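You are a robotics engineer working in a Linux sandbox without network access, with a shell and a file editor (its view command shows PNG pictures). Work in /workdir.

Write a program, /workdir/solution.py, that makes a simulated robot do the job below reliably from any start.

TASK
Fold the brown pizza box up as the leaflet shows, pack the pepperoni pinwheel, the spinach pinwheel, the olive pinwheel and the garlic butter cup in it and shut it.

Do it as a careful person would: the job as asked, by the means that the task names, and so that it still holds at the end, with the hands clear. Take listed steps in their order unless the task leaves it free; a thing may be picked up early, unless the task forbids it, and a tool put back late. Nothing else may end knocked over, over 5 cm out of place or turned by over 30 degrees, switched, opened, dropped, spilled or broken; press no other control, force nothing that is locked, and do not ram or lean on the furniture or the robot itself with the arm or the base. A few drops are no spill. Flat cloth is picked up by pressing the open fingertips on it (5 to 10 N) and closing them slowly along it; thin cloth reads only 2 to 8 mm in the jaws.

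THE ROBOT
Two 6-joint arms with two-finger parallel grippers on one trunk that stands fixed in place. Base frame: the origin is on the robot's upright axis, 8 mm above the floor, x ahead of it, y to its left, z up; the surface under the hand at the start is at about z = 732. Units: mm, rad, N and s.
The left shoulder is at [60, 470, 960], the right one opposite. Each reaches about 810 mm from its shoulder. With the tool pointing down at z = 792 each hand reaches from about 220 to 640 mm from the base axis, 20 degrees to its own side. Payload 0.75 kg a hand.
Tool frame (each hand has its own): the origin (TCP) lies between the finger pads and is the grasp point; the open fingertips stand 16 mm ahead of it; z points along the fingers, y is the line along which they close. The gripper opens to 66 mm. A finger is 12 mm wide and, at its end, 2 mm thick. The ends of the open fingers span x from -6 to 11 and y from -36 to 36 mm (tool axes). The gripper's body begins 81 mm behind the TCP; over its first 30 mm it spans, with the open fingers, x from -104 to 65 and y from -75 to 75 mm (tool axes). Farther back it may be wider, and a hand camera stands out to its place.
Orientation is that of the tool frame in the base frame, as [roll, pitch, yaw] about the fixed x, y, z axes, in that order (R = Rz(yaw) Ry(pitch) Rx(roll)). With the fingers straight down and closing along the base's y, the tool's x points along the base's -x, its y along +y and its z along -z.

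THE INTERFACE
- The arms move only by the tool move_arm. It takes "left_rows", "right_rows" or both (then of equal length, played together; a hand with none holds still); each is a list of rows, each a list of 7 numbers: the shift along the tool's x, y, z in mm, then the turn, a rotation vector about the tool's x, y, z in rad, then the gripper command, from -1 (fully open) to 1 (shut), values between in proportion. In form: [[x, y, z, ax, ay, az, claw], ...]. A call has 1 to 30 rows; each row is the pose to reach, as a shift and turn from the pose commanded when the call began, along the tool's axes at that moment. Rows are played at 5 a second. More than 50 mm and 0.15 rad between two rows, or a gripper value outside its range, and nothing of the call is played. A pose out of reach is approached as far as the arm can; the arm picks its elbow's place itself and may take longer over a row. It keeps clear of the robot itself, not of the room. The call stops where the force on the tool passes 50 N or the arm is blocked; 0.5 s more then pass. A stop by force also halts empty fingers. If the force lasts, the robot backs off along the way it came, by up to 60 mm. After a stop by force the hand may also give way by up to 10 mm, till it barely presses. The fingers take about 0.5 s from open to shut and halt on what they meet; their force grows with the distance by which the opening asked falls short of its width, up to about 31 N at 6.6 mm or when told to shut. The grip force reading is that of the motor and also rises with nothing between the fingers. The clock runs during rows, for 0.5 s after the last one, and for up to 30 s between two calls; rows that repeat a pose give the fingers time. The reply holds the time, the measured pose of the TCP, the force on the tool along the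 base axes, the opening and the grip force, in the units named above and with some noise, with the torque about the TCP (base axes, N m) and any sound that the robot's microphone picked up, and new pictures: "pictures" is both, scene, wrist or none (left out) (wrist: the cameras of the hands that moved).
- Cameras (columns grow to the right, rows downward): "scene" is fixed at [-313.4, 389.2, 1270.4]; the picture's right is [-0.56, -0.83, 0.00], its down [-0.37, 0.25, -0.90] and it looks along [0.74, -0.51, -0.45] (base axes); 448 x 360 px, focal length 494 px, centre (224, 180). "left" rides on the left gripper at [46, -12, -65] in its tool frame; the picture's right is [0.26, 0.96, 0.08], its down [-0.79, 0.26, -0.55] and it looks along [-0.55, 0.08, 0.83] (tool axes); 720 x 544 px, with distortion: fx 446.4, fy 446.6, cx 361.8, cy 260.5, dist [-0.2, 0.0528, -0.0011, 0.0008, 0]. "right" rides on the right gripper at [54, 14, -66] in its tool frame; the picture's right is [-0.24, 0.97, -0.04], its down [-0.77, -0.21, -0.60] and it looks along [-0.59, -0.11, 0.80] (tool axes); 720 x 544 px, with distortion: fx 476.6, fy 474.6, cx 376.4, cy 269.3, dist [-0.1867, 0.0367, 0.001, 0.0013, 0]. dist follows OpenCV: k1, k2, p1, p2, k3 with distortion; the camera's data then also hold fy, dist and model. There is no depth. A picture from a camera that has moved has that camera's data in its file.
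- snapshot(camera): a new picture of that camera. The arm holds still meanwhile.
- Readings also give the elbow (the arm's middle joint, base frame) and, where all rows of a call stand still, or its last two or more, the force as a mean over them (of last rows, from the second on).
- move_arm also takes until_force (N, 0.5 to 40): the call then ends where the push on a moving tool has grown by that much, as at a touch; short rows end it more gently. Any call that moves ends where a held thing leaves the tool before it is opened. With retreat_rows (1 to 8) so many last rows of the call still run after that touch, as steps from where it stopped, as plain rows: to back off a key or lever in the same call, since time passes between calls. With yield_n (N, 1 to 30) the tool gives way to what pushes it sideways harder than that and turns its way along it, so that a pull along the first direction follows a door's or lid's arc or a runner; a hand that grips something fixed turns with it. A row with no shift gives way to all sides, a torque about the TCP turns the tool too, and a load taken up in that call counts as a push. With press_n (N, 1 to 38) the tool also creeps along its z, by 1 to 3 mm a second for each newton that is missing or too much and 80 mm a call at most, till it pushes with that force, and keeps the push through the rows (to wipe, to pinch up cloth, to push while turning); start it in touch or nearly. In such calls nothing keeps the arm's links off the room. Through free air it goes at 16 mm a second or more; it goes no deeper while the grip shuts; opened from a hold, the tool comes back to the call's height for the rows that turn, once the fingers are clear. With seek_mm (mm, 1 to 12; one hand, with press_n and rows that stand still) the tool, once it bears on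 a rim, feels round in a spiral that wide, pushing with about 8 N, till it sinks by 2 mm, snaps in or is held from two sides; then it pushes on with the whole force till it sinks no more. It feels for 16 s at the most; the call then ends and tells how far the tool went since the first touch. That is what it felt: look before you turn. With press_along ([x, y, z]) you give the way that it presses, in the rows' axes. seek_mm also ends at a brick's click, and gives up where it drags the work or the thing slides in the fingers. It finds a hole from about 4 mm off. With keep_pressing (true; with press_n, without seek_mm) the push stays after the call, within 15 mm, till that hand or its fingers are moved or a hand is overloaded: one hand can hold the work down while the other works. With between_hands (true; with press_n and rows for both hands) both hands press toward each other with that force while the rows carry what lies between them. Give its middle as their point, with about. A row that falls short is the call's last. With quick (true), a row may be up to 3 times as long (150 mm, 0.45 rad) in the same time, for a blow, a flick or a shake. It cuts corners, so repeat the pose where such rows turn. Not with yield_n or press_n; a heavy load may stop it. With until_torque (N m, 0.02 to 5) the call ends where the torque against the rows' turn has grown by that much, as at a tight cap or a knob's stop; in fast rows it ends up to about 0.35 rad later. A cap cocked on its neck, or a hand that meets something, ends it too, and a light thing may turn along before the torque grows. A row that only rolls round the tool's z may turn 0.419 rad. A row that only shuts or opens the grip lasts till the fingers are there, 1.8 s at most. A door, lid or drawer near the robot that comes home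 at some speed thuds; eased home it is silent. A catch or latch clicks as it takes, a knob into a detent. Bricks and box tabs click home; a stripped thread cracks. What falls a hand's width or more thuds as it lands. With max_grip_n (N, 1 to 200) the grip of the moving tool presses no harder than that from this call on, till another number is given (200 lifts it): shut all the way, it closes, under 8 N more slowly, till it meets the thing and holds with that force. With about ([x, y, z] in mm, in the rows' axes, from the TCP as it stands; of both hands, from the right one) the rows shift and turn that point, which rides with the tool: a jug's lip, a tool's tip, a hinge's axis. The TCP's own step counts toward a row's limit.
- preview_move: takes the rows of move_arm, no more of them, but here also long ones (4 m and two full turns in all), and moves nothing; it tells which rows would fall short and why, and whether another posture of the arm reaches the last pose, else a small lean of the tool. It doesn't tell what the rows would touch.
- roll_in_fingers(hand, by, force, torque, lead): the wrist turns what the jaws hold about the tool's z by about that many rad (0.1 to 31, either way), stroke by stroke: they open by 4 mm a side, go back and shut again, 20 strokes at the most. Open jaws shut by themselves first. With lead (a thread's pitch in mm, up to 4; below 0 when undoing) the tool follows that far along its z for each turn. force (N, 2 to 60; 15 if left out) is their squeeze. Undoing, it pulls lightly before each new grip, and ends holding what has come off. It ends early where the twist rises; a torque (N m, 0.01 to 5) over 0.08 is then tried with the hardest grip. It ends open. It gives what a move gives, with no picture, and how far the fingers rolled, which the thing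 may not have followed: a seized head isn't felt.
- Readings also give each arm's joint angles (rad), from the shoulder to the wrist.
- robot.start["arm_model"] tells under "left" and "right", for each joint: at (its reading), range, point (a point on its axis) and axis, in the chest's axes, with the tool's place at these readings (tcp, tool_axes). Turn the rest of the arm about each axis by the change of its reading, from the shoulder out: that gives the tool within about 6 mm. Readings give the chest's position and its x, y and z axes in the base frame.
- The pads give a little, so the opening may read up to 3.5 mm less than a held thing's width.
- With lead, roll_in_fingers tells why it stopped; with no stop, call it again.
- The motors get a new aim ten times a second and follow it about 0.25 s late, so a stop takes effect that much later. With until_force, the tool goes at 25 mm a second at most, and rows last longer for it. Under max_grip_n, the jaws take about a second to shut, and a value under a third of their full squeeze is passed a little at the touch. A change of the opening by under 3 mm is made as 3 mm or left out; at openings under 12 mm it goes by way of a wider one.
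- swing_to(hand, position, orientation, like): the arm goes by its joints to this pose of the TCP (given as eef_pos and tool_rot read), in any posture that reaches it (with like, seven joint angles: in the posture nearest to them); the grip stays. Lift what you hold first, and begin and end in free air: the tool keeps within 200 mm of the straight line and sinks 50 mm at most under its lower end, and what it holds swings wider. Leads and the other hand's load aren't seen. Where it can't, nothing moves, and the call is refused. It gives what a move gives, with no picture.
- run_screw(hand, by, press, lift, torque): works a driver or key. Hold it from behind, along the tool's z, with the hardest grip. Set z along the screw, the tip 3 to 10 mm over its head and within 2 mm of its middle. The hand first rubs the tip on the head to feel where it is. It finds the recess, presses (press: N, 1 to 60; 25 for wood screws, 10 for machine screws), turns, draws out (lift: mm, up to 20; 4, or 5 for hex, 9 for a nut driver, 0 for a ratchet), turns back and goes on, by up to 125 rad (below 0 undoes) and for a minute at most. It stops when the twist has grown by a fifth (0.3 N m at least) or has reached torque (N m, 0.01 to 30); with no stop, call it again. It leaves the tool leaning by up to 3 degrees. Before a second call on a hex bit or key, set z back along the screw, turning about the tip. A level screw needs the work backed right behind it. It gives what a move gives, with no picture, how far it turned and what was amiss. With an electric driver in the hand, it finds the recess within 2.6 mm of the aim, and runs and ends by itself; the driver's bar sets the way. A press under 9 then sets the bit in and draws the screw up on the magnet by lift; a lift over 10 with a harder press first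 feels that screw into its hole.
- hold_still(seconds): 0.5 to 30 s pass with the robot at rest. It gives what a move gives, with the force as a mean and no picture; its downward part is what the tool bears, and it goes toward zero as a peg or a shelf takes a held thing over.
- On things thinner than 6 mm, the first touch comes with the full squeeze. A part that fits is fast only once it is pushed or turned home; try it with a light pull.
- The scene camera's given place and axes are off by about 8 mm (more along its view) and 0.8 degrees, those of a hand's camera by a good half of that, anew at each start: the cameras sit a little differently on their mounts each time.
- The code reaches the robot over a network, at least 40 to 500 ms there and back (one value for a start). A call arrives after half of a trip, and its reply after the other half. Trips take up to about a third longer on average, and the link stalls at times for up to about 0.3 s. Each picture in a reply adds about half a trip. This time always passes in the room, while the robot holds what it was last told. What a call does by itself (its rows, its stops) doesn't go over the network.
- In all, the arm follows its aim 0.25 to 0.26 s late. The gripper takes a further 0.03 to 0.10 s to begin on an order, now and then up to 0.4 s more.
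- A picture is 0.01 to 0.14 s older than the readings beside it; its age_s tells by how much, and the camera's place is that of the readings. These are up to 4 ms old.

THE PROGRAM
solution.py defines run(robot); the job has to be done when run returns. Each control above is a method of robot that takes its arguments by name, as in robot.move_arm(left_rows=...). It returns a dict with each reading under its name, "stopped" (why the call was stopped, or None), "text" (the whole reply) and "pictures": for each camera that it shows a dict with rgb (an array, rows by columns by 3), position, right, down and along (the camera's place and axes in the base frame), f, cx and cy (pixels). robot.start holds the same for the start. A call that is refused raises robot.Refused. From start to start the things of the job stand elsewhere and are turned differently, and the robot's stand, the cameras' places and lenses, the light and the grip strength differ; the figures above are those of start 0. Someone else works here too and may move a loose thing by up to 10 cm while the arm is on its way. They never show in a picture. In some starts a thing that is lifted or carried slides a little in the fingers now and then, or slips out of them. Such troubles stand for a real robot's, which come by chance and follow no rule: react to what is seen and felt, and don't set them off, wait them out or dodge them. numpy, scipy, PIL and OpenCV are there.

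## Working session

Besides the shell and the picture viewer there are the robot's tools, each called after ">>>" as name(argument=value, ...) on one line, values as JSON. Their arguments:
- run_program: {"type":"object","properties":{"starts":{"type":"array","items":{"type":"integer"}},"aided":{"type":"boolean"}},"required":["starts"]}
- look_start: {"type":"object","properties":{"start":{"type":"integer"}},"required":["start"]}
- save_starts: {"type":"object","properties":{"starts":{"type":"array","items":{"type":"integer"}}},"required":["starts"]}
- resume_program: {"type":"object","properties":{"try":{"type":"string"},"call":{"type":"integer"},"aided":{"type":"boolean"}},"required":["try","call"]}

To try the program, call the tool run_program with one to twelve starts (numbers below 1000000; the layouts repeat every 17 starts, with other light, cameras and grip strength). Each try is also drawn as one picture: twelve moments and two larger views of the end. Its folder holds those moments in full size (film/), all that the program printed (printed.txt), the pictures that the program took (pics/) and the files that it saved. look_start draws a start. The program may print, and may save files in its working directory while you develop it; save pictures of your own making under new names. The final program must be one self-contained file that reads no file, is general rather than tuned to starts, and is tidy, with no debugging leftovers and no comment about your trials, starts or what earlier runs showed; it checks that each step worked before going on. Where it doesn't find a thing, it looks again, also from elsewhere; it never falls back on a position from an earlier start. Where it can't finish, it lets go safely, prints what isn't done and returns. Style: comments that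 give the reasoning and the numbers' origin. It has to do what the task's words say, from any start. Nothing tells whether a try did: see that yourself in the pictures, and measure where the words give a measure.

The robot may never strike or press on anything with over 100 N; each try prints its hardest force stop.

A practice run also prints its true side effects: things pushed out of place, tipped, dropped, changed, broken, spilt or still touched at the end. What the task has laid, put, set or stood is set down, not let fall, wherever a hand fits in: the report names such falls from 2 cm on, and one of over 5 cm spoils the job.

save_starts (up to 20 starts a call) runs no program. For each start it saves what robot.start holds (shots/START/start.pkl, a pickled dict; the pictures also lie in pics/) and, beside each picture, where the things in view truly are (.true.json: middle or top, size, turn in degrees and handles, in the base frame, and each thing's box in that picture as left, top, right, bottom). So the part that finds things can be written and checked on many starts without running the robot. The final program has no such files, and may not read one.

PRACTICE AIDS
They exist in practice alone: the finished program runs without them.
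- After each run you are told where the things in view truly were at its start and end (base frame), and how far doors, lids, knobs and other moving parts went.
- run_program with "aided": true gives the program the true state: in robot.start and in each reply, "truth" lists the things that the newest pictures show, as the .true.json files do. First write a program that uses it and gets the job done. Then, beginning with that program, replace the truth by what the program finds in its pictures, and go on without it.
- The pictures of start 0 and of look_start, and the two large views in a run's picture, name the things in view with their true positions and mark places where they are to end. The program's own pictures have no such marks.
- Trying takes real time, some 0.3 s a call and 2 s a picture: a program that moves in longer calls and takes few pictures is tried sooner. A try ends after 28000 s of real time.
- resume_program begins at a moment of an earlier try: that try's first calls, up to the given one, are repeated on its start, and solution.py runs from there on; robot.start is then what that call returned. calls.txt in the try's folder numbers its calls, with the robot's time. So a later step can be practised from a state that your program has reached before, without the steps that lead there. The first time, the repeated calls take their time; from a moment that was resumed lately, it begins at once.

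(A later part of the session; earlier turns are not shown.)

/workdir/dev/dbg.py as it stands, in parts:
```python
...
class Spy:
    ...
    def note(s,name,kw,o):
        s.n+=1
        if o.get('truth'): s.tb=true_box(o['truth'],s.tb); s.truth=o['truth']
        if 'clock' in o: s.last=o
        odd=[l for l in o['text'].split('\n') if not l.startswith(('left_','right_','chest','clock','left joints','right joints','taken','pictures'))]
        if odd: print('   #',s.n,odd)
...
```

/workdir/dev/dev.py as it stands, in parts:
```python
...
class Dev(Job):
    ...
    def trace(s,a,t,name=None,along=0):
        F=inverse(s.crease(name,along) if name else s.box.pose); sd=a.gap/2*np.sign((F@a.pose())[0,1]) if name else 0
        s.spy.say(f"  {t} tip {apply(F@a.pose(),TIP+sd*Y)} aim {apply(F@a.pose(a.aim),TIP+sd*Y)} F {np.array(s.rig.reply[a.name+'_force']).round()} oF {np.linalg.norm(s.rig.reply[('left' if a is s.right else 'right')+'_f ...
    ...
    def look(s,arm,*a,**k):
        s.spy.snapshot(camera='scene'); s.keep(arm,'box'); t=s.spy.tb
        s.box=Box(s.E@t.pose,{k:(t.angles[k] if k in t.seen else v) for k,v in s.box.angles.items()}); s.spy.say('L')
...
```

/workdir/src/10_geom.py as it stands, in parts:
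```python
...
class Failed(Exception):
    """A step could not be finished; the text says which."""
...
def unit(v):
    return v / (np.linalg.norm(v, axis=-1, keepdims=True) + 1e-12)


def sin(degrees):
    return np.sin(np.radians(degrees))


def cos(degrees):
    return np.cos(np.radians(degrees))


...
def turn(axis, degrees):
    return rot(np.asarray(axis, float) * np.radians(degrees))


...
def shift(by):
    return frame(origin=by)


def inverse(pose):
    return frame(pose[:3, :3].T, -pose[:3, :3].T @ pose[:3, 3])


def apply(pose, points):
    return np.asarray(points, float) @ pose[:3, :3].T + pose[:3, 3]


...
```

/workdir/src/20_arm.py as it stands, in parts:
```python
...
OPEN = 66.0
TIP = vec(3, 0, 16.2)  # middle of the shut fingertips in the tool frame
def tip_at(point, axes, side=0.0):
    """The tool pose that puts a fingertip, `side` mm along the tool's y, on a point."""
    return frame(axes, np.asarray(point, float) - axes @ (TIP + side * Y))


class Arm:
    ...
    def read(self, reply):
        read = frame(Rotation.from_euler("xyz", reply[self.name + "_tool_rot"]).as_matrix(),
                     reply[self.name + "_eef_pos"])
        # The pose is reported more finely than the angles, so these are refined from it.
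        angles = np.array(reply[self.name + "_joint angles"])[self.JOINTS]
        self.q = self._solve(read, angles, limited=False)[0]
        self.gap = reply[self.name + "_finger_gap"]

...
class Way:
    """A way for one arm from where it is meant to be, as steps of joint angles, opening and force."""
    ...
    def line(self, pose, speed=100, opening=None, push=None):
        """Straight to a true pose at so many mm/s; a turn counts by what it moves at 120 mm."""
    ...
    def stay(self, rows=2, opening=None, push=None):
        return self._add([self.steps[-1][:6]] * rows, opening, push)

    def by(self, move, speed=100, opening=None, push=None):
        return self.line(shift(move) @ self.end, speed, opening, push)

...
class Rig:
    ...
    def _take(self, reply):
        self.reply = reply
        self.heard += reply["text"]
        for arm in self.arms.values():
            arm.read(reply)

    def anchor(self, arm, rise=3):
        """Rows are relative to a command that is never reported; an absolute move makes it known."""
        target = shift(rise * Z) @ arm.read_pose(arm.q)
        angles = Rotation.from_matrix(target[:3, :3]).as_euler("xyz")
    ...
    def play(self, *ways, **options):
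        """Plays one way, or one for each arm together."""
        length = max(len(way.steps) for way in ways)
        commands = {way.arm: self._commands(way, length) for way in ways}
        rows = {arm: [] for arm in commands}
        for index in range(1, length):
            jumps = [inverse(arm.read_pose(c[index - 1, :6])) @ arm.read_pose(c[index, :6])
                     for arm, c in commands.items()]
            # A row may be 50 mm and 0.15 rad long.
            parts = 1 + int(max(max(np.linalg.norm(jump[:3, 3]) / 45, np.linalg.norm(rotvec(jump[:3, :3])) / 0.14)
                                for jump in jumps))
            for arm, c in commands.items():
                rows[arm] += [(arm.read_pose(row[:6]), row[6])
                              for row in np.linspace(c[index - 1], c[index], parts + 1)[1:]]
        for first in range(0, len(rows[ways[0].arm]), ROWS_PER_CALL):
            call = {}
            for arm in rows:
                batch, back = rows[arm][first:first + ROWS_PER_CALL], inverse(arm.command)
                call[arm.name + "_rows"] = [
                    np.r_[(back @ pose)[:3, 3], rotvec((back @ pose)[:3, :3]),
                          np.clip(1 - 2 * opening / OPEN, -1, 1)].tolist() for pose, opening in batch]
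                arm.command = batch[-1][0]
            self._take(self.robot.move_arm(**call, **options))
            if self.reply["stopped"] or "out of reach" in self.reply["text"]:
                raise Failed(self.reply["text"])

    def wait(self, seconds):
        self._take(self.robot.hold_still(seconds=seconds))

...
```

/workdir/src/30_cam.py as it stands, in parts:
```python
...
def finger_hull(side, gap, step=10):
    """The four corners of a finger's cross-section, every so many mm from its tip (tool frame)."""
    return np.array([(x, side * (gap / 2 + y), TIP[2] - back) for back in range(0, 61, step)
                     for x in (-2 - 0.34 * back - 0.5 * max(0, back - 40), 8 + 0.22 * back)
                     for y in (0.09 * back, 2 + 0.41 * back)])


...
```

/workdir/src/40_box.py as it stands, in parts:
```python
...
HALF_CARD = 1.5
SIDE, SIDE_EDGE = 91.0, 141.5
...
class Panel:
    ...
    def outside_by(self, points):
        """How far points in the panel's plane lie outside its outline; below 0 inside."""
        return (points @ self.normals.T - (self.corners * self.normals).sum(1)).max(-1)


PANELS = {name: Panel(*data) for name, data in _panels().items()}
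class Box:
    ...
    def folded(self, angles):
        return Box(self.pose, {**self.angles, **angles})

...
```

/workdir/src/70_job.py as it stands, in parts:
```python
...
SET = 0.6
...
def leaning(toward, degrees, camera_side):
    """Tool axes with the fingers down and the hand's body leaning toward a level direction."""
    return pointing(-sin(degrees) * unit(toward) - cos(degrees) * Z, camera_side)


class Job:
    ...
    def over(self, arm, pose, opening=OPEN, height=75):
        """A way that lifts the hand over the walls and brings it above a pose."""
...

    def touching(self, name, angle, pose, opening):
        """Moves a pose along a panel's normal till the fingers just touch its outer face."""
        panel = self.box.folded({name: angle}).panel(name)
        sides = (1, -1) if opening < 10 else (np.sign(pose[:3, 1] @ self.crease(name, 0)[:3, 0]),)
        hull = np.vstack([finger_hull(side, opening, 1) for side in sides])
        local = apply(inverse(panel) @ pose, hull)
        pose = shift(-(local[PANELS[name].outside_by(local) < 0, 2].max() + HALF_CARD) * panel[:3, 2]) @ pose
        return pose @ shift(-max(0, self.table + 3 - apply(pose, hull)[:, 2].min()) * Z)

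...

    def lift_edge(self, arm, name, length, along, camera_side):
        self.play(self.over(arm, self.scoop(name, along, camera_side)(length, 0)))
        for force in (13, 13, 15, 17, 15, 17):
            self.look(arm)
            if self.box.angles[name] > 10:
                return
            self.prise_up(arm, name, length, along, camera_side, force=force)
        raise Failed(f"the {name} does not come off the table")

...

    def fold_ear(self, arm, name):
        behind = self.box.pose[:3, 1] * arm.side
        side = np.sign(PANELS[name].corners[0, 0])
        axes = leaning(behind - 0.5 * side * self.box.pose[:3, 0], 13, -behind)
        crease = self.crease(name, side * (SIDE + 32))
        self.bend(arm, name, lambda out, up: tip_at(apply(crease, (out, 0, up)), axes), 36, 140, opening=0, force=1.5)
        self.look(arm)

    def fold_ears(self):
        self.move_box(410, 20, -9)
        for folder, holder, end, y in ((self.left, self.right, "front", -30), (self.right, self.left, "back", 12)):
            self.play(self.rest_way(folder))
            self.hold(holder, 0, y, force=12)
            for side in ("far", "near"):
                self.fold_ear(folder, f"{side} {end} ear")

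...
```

```bash
cd /workdir && ./pr . 190 | grep -v "^cal" | grep -v " L |"
```

```text
== runs/033_start7
STEP fold_ears call 140
[7 387s] moved tip [11.9 -339.8 1.2] aim [15. -338.3 3. ] F [6. -3. -1.] oF 9 gap 66 | 413 17 744 yaw -9 fS=79 fFE=-1 fBE?-1 nS?78
[7 387s] moved tip [12.1 171.6 15.9] aim [15. 173.4 15.5] F [9. 3. 2.] oF 7 gap 65 | 413 17 744 yaw -9 fS=79 fFE=-1 fBE?-1 nS?78
[16 422s] pushed to 140 tip [-24.6 -126.4 27.8] aim [-23.1 -123. 28.5] F [-7. 7. 0.] oF 17 gap 0 | 413 17 743 yaw -9 inner=1 fS=80 fBE=-1 nS=78
 # 22 ['stops so far: 1, the hardest at 50 N', 'stopped (right hand): the force on the tool passed its limit at 50 N (the readings are from after the stop); the commanded pose is now the mea
[22 434s] pushed to 140 tip [9.4 120.4 46.4] aim [-23.2 123. 28.3] F [2. -2. 0.] oF 2 gap 0 | 427 -12 743 yaw -12 top=1 inner=1 fS=79 fBE=-1 nS=94 nFE=29
 # 23 ['stops so far: 1, the hardest at 50 N']
 # 26 ['stops so far: 1, the hardest at 50 N']
 # 27 ['stops so far: 1, the hardest at 50 N']
 # 28 ['stops so far: 1, the hardest at 50 N']
 # 29 ['stops so far: 1, the hardest at 50 N']
 # 30 ['stops so far: 1, the hardest at 50 N']
 # 31 ['stops so far: 1, the hardest at 50 N']
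 # 32 ['stops so far: 1, the hardest at 50 N']
[32 476s] pushed to 140 tip [-23.4 154.8 18.1] aim [-23.1 123. 28.5] F [-7. -6. 1.] oF 15 gap 0 | 428 -12 743 yaw -13 top=1 inner=1 fS=79 fBE=-1 nS=78 nFE=15
 # 33 ['stops so far: 1, the hardest at 50 N']
 # 36 ['stops so far: 1, the hardest at 50 N']
 # 37 ['stops so far: 1, the hardest at 50 N']
 # 38 ['stops so far: 1, the hardest at 50 N']
[38 496s] pushed to 140 tip [-27.6 -144.2 44.9] aim [-23.2 -123. 28.3] F [-4. -6. 1.] oF 15 gap 0 | 428 -12 743 yaw -13 top=1 inner=1 fS=79 fBE=-1 nS=78 nFE=15 nBE=-1
 # 39 ['stops so far: 1, the hardest at 50 N']
 # 42 ['stops so far: 1, the hardest at 50 N']
STEP raise_front call 180
 # 43 ['stops so far: 1, the hardest at 50 N']
 # 44 ['stops so far: 1, the hardest at 50 N']
 # 45 ['stops so far: 1, the hardest at 50 N']
 # 48 ['stops so far: 1, the hardest at 50 N']
 # 49 ['stops so far: 1, the hardest at 50 N']
 # 50 ['stops so far: 1, the hardest at 50 N']
 # 51 ['stops so far: 1, the hardest at 50 N']
 # 52 ['stops so far: 1, the hardest at 50 N']
[52 539s] prised tip [121.7 -12. 51.4] aim [95.8 -4.8 40.3] F [0. -0. -3.] oF 9 gap 66 | 427 -12 743 yaw -13 top=1 inner=1 fS=79 fBE=-1 nS=78 nFE=15 nBE=-1
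 # 53 ['stops so far: 1, the hardest at 50 N']
 # 56 ['stops so far: 1, the hardest at 50 N']
 # 57 ['stops so far: 1, the hardest at 50 N']
[57 555s] front up tip [32.7 -11.9 51.6] aim [0. 0. 42.] F [-2. 2. 2.] oF 7 gap 66 | 427 -12 743 yaw -13 top=1 inner=1 fS=79 fBE=-1 nS=78 nFE=15 nBE=-1
 # 60 ['stops so far: 1, the hardest at 50 N']
 # 61 ['stops so far: 1, the hardest at 50 N']
STEP roll_over call 199
 # 62 ['stops so far: 1, the hardest at 50 N']
[62 564s] up tip [101.7 -10.5 78.4] aim [66. 0. 68.] F [-7. 6. 0.] oF 7 gap 66 | 427 -12 743 yaw -13 top=1 inner=1 fS=79 fBE=-1 nS=78 nFE=15 nBE=-1
 # 65 ['stops so far: 1, the hardest at 50 N']
[65 567s] roll -17 68 tip [83.4 -11.9 78.1] aim [49. 0. 68.] F [-6. 6. 1.] oF 8 gap 66 | 427 -12 743 yaw -13 top=1 inner=1 fS=79 fBE=-1 nS=78 nFE=15 nBE=-1
 # 68 ['stops so far: 1, the hardest at 50 N']
[68 569s] roll -29 62 tip [78. -11.5 65.6] aim [37. 0. 62.] F [-7. 6. 1.] oF 7 gap 66 | 427 -12 743 yaw -13 top=1 inner=1 fS=79 fBE=-1 nS=78 nFE=15 nBE=-1
 # 71 ['stops so far: 1, the hardest at 50 N']
[71 571s] roll -36 50 tip [77.4 -12.3 51.3] aim [30. 0. 50.] F [-6. 6. 1.] oF 8 gap 66 | 427 -12 743 yaw -13 top=1 inner=1 fS=79 fBE=-1 nS=78 nFE=15 nBE=-1
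 # 74 ['stops so far: 1, the hardest at 50 N']
[74 574s] roll -36 36 tip [70.6 -16.1 41.3] aim [23.9 0. 36. ] F [-1. 1. 2.] oF 8 gap 60 | 427 -12 743 yaw -13 top=1 inner=1 fS=79 fBE=-1 nS=78 nFE=15 nBE=-1
 # 77 ['stops so far: 1, the hardest at 50 N']
[77 576s] roll -27 25 tip [59.1 -17.8 33. ] aim [13. 0. 25.] F [2. -2. 2.] oF 8 gap 40 | 427 -12 743 yaw -13 top=1 inner=1 fS=79 fBE=-1 nS=78 nFE=15 nBE=-1
 # 80 ['stops so far: 1, the hardest at 50 N']
[80 578s] roll -17 18 tip [52. -15.3 26. ] aim [5.1 0. 18. ] F [0. -0. 2.] oF 9 gap 22 | 427 -12 743 yaw -13 top=1 inner=1 fS=79 fBE=-1 nS=78 nFE=15 nBE=-1
 # 83 ['stops so far: 1, the hardest at 50 N']
 # 86 ['stops so far: 1, the hardest at 50 N']
 # 89 ['stops so far: 1, the hardest at 50 N']
[89 586s] END | 427 -12 743 yaw -13 top=1 inner=1 fS=79 fBE=-1 nS=78 nFE=15 nBE=-1
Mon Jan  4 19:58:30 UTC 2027
```

```bash
cd /workdir && sed -i "s/'taken','pictures'/'taken','pictures','stops so far'/" dev/dbg.py && ls runs/033_start7/film runs/033_start7/*.pkl | tr '\n' ' ' | sed 's/runs.033_start7.//g'; sed -n '150,162p' runs/033_start7/calls.txt; grep " L |" runs/033_start7/printed.txt | head -5; ./sheet 3 480 $(ls runs/033_start7/v*.pkl | sed -n '2,4p') $(ls runs/033_start7/film/* | sed -n '3,5p')
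```

```text
after_fold_ears.pkl after_raise_front.pkl after_roll_over.pkl v0142_box.pkl v0148_box.pkl v0157_box.pkl v0163_box.pkl v0173_box.pkl v0179_box.pkl v0185_box.pkl v0193_box.pkl v0197_box.pkl v0202_box.pkl v0205_box.pkl v0208_box.pkl v0211_box.pkl v0214_box.pkl v0217_box.pkl v0220_box.pkl v0223_box.pkl v0226_box.pkl  film: 00_155s.png 01_188s.png 02_224s.png 03_286s.png 04_342s.png 05_389s.png 06_437s.png 07_499s.png 08_555s.png 09_572s.png 10_578s.png 11_586s.png 150 402.0 s move_arm
151 403.8 s move_arm
152 410.7 s move_arm
153 413.5 s move_arm
154 422.3 s hold_still
155 424.7 s move_arm
156 425.0 s snapshot
157 425.5 s snapshot
158 432.5 s move_arm
159 433.5 s move_arm
160 434.5 s hold_still
161 436.9 s move_arm
162 437.2 s snapshot
[4 371s] L | 451 29 743 yaw -10  fS=79 fFE=-1 fBE=-1 nS=78
[10 389s] L | 413 17 744 yaw -9  fS=79 fFE=-1 fBE?-1 nS=78
[19 425s] L | 413 17 743 yaw -9  inner=1 fS=80 fBE=-1 nS=78
[25 437s] L | 428 -12 743 yaw -13  top=1 inner=1 fS=79 fBE=-1 nS=78 nFE=15
[35 478s] L | 428 -12 743 yaw -13  top=1 inner=1 fS=79 fBE=-1 nS=78 nFE=15
```

View /workdir/v/sheet.png

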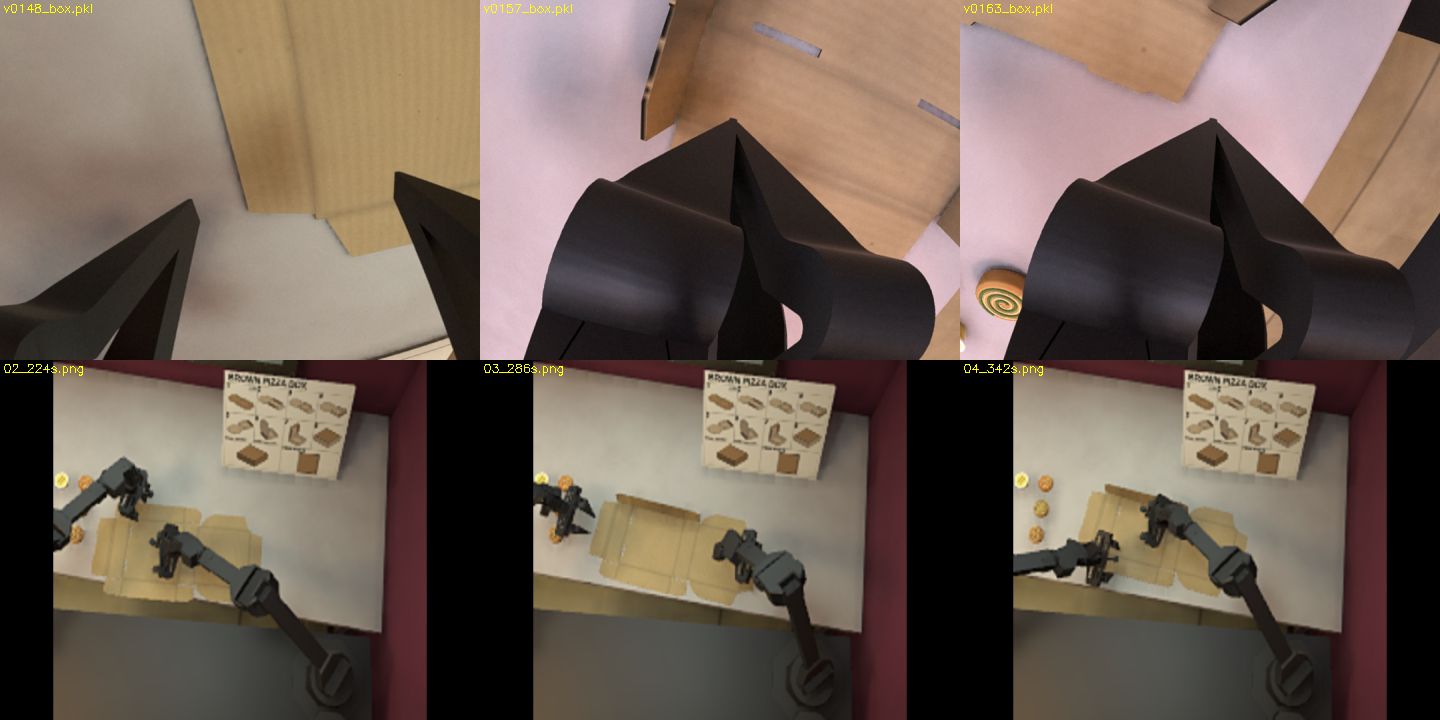

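```bash
cd /workdir
python3 - <<'E'
t=open('src/70_job.py').read()
a=t.index('    def fold_ear('); b=t.index('    def fold_ears')
t=t[:a]+'''    def fold_ear(self, arm, name):
        behind, opening = self.box.pose[:3, 1] * arm.side, 32
        crease = self.crease(name, np.sign(PANELS[name].corners[0, 0]) * (SIDE + 14))

        def at(out, up):
            outside = unit(crease[:3, :3] @ (up, 0, -out))
            axes = leaning((outside + 0.5 * behind) * (1, 1, 0), 14, -behind)
            return tip_at(apply(crease, (out, 0, up)), axes, -opening / 2 * np.sign(axes[:, 1] @ crease[:3, 2]))

        self.bend(arm, name, at, 45, 140, opening, force=1)
        self.look(arm)

'''+t[b:]
a=t.index('    def touching'); b=t.index('    def lift_edge')
t=t[:a]+'''    def touching(self, name, angle, pose, hull):
        """Moves a pose along a panel's normal till a finger just touches its outer face."""
        panel = self.box.folded({name: angle}).panel(name)
        local = apply(inverse(panel) @ pose, hull)
        pose = shift(-(local[PANELS[name].outside_by(local) < 0, 2].max() + HALF_CARD) * panel[:3, 2]) @ pose
        return pose @ shift(-max(0, self.table + 3 - apply(pose, hull)[:, 2].min()) * Z)

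    def bend(self, arm, name, at, radius, to, opening=OPEN, force=4, dwell=8):
        """Pushes a panel round its crease, keeps it there till the crease has set, and lets it back."""
        axes, begin = self.crease(name, 0)[:3, :3], self.box.angles[name]
        hull = finger_hull(np.sign(at(radius, 0)[:3, 1] @ axes @ (1, 0, -1)), opening, 1)

        def pose(angle):
            return self.touching(name, angle, at(radius * cos(angle), radius * sin(angle)), hull)

        def off(angle):
            return shift(12 * unit(axes @ turn(-Y, angle) @ -Z * (1, 1, 0))) @ pose(angle)

        way = self.over(arm, off(begin), opening, 70 if opening < OPEN else 30).line(off(begin)).stay(1)
        for angle in np.linspace(begin, to, int((to - begin) / 8) + 2):
            way.line(pose(angle), 50, push=axes @ turn(-Y, angle) @ (-2 * force * max(0, 1 - angle / 60), 0, force))
        self.play(way, max_grip_n=200)
        self.rig.wait(dwell)
        self.trace(arm, f"pushed to {to}", name, 0)
        way, rest = Way(arm), SET * to
        for angle in np.linspace(to, rest - 8, 5)[1:]:
            way.line(pose(angle), 60, push=0 * Z)
        way.line(off(rest - 8))
        self.play(way.by((self.table + 75 - apply(way.end, TIP)[2]) * Z))
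        self.box.angles[name] = rest

'''+t[b:]
open('src/70_job.py','w').write(t)
t=open('src/20_arm.py').read()
t=t.replace('''            if self.reply["stopped"] or "out of reach" in self.reply["text"]:
                raise Failed(self.reply["text"])
''','')
t=t.replace('''            arm.read(reply)

    def anchor''','''            arm.read(reply)
        if reply["stopped"] or "out of reach" in reply["text"]:
            raise Failed(reply["stopped"] or "a pose was out of reach")

    def anchor''')
open('src/20_arm.py','w').write(t)
E
./mk fold_ears,raise_front,roll_over 032_start7 raise_sides && ./mock | grep -E 'FAIL|\{|ear'
```

```text
resume runs/032_start7 138
fold_ears
   move_box:678 fold_ears:795  l:inner r:flap
   move_box:682 fold_ears:795  l:inner r:flap
  FAILED the left hand cannot reach [527. 146. 859.] [('fold_ears', 800), ('fold_ear', 791), ('bend', 746), ('over', 639)]
```

```bash
cd /workdir && ls -la . src dev && cat mk mock pr sheet
```

```text
.:
total 120
drwxr-xr-x  9 agent agent  4096 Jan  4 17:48 .
drwxr-xr-x 22 root  root   4096 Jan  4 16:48 ..
drwxr-xr-x  2 agent agent  4096 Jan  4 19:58 dev
-rwxr-xr-x  1 agent agent   651 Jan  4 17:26 mk
-rwxr-xr-x  1 agent agent  3475 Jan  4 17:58 mock
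drwxr-xr-x  2 agent agent  4096 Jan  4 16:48 pics
-rwxr-xr-x  1 agent agent   278 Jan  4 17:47 pr
drwxr-xr-x 45 agent agent  4096 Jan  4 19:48 runs
-rwxr-xr-x  1 agent agent   679 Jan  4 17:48 sheet
drwxr-xr-x 19 agent agent  4096 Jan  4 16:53 shots
-rw-r--r--  1 agent agent 53494 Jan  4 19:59 solution.py
drwxr-xr-x  2 agent agent  4096 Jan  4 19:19 src
drwxr-xr-x  3 agent agent  4096 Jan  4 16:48 start0
-rw-r--r--  1 agent agent   765 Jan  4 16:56 tab.py
drwxr-xr-x  2 agent agent  4096 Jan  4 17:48 v

dev:
total 104
drwxr-xr-x 2 agent agent 4096 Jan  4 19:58 .
drwxr-xr-x 9 agent agent 4096 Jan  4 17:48 ..
-rw-r--r-- 1 agent agent  613 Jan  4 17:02 a1.py
-rw-r--r-- 1 agent agent 1312 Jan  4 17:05 a2.py
-rw-r--r-- 1 agent agent 1445 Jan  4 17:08 a3.py
-rw-r--r-- 1 agent agent 1210 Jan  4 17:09 a4.py
-rw-r--r-- 1 agent agent 1687 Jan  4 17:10 a5.py
-rw-r--r-- 1 agent agent  957 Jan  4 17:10 a6.py
-rw-r--r-- 1 agent agent 2636 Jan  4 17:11 a7.py
-rw-r--r-- 1 agent agent 1963 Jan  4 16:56 base0.py
-rw-r--r-- 1 agent agent 4033 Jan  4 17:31 cal_tmp.py
-rw-r--r-- 1 agent agent  715 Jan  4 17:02 cam0.py
-rw-r--r-- 1 agent agent 2840 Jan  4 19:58 dbg.py
-rw-r--r-- 1 agent agent 3278 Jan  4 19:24 dev.py
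-rw-r--r-- 1 agent agent  545 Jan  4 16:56 e1.py
-rw-r--r-- 1 agent agent 1650 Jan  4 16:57 e2.py
-rw-r--r-- 1 agent agent 1866 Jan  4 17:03 e3.py
-rw-r--r-- 1 agent agent 1804 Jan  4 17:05 e4.py
-rw-r--r-- 1 agent agent 2051 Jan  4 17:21 e5.py
-rw-r--r-- 1 agent agent    1 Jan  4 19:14 exp.py
-rw-r--r-- 1 agent agent 3727 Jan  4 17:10 fit0.py
-rw-r--r-- 1 agent agent 1502 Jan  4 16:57 kin.py
-rw-r--r-- 1 agent agent 1205 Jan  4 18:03 mosaic.py
-rw-r--r-- 1 agent agent  591 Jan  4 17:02 r1.py
-rw-r--r-- 1 agent agent  295 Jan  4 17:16 s5.py
-rw-r--r-- 1 agent agent 1023 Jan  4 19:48 top.py

src:
total 56
drwxr-xr-x 2 agent agent  4096 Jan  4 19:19 .
drwxr-xr-x 9 agent agent  4096 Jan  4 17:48 ..
-rw-r--r-- 1 agent agent  1780 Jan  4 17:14 10_geom.py
-rw-r--r-- 1 agent agent 11871 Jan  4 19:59 20_arm.py
-rw-r--r-- 1 agent agent  5877 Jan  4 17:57 30_cam.py
-rw-r--r-- 1 agent agent  3620 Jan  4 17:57 40_box.py
-rw-r--r-- 1 agent agent 16734 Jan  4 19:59 70_job.py
#!/usr/bin/env python3
"""./mk step,step,... [run_number after_step] : builds the dev solution.py (optionally for resume_program)"""
import sys,glob,pickle,base64,ast,os
os.chdir('/workdir')
src=''.join(open(f).read() for f in sorted(glob.glob('src/*.py'))+['dev/dbg.py','dev/cal_tmp.py','dev/dev.py','dev/exp.py'])
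base,state=0,None
if len(sys.argv)>2:
    d=glob.glob(f'runs/{sys.argv[2]}*')[0]; base,st=pickle.load(open(f'{d}/after_{sys.argv[3]}.pkl','rb')); state=base64.b64encode(pickle.dumps(st)); print('resume',d,base)
src+=f"\nBASE={base}\nSTATE={state!r}\nSTEPS={sys.argv[1].split(',')}\n"
ast.parse(src); open('solution.py','w').write(src)
#!/usr/bin/env python3
"""Runs the built solution.py's STEPS on a kinematic mock; prints reach failures and least clearances per play()."""
import sys,pickle,inspect
exec(open('/workdir/solution.py').read())
from scipy.spatial import cKDTree
class MR:
    mock=1; n=0; start=pickle.load(open('/workdir/shots/7/start.pkl','rb'))
    def say(s,t): pass
    def hold_still(s,**k): return s.start
    def snapshot(s,**k): return s.start
def cloud(gap):
    B=(((-33,33),(-75,75),(-110,-81)),((42,65),(-25,25),(-82,-58)),((-104,-55),(-22,22),(-135,-93)),((-30,30),(-25,25),(-230,-110)))
    P=[(x,y,z) for b in B for x in np.linspace(*b[0],6) for y in np.linspace(*b[1],11) for z in np.linspace(*b[2],7)]
    F=[(x,s*(gap/2+y),16.2-k) for s in(1,-1) for k in np.linspace(0,95,20) for x in np.linspace(max(-30,-2-.34*k-.5*max(0,k-40)),min(22,8+.22*k),4) for y in (min(5,.09*k),min(24,2+.38*k))]
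    return np.array(P),np.array(F)
class M(Dev):
    def look(s,*a,**k): pass
    def trace(s,*a,**k): pass
    def keep(s,*a,**k): pass
    def food_near(s,a,p): return p
    def mplay(s,*ways,**k):
        n=max(len(w.steps) for w in ways); m=dict(hands=999,bench=999,table=999,box=999,leaf=999,elbow=9,wrist=9,roll=0); touch=set()
        for i in range(n):
            for w in ways: st=w.steps[min(i,len(w.steps)-1)]; a=w.arm; a.q=a.aim=st[:6]; a.opening=st[6]; a.gap=max(st[6],0); a.push=st[7:]
            C=[]
            for a in (s.left,s.right):
                P,F=(apply(a.pose(),c) for c in cloud(a.gap)); J=a._chain(a.q)[1]; fore=np.vstack([np.linspace(J[2],J[4],12)+d*22 for d in np.r_[np.eye(3),-np.eye(3)]]); P=np.vstack([P,fore]); A=np.vstack([P,F]); C.append(A)
                m['bench']=min(m['bench'],np.maximum(A[:,0]-175,A[:,2]-850).min()); m['table']=min(m['table'],P[:,2].min()-s.table)
                m['leaf']=min(m['leaf'],np.maximum((515+.72*(A[:,2]-s.table)-A[:,0])*.8,A[:,1]-0).min())
                if any(w.arm is a for w in ways): m['elbow']=min(m['elbow'],a.q[2]); m['wrist']=min(m['wrist'],a.q[4]); m['roll']=max(m['roll'],abs(a.q[5]),abs(a.q[3]))
                for nm,pn in PANELS.items():
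                    l=apply(inverse(s.box.panel(nm)),F)
                    if nm!='floor' and np.hypot(np.maximum(pn.outside_by(l),0),l[:,2]).min()<6: touch.add(a.name[0]+':'+AB.get(nm,nm))
                    l=apply(inverse(s.box.panel(nm)),P); m['box']=min(m['box'],np.hypot(np.maximum(pn.outside_by(l),0),l[:,2]).min())
            m['hands']=min(m['hands'],cKDTree(C[0]).query(C[1])[0].min())
        lim=dict(hands=28,bench=10,table=25,box=12,leaf=5,elbow=.42,wrist=.25); bad={k:round(float(v),2) for k,v in m.items() if (v>2.85 if k=='roll' else v<lim[k])}
        s.rows+=n+4
        if bad or touch: print('  ',*[f'{f.function}:{f.lineno}' for f in inspect.stack()[1:3]],bad or '',*sorted(touch))
j=M(MR()); j.play=j.rig.play=j.mplay; j.rig.wait=j.rig.settle=lambda *a,**k:0; j.rows=0
if STATE:
    j.restore(pickle.loads(base64.b64decode(STATE)))
    for a in j.cameras: a.q=a.aim; a.gap=a.opening
else:
    j.box=Box(frame(turn(Z,-4),(450,-235,735))); j.parked=[vec(x,y,j.table+14) for x,y in((560,370),(470,370),(300,370),(570,280))]; j.play(j.rest_way(j.left),j.rest_way(j.right))
for st in STEPS:
    if st in('calibrate','clear_table'): continue
    print(st)
    try: getattr(j,st)()
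    except Failed as e: print('  FAILED',e,[(f.name,f.lineno) for f in traceback.extract_tb(sys.exc_info()[2])[1:-2]]); break
print('seconds',j.rows/5)
#!/bin/bash
# print the newest run's output
cd /workdir; n=$(ls runs | tail -1 | cut -d_ -f1); for d in runs/${n}_*; do echo "== $d"; sed 's/  */ /g; s/\[ /[/g' $d/printed.txt | grep -v -E '^( *$|CAL|POSE|left_|right_|chest)' | grep -E "${1:-.}" | cut -c1-${2:-400}; done; date
#!/usr/bin/env python3
"""./sheet cols width files... -> v/sheet.png (files: png/jpg or v*.pkl; name@x0,y0,x1,y1 crops)"""
import sys,pickle,cv2,numpy as np
c,w=int(sys.argv[1]),int(sys.argv[2]); I=[]
for f in sys.argv[3:]:
    f,_,cr=f.partition('@')
    im=pickle.load(open(f,'rb'))['pic']['rgb'][...,::-1] if f.endswith('pkl') else cv2.imread(f)
    if cr: a=list(map(int,cr.split(','))); im=im[a[1]:a[3],a[0]:a[2]]
    im=cv2.resize(im,(w,w*3//4),interpolation=cv2.INTER_AREA); cv2.putText(im,f.split('/')[-1][:14],(3,12),0,.4,(0,255,255)); I.append(im)
I+=[I[0]*0]*(-len(I)%c); cv2.imwrite('/workdir/v/sheet.png',np.vstack([np.hstack(I[i:i+c]) for i in range(0,len(I),c)]))
```

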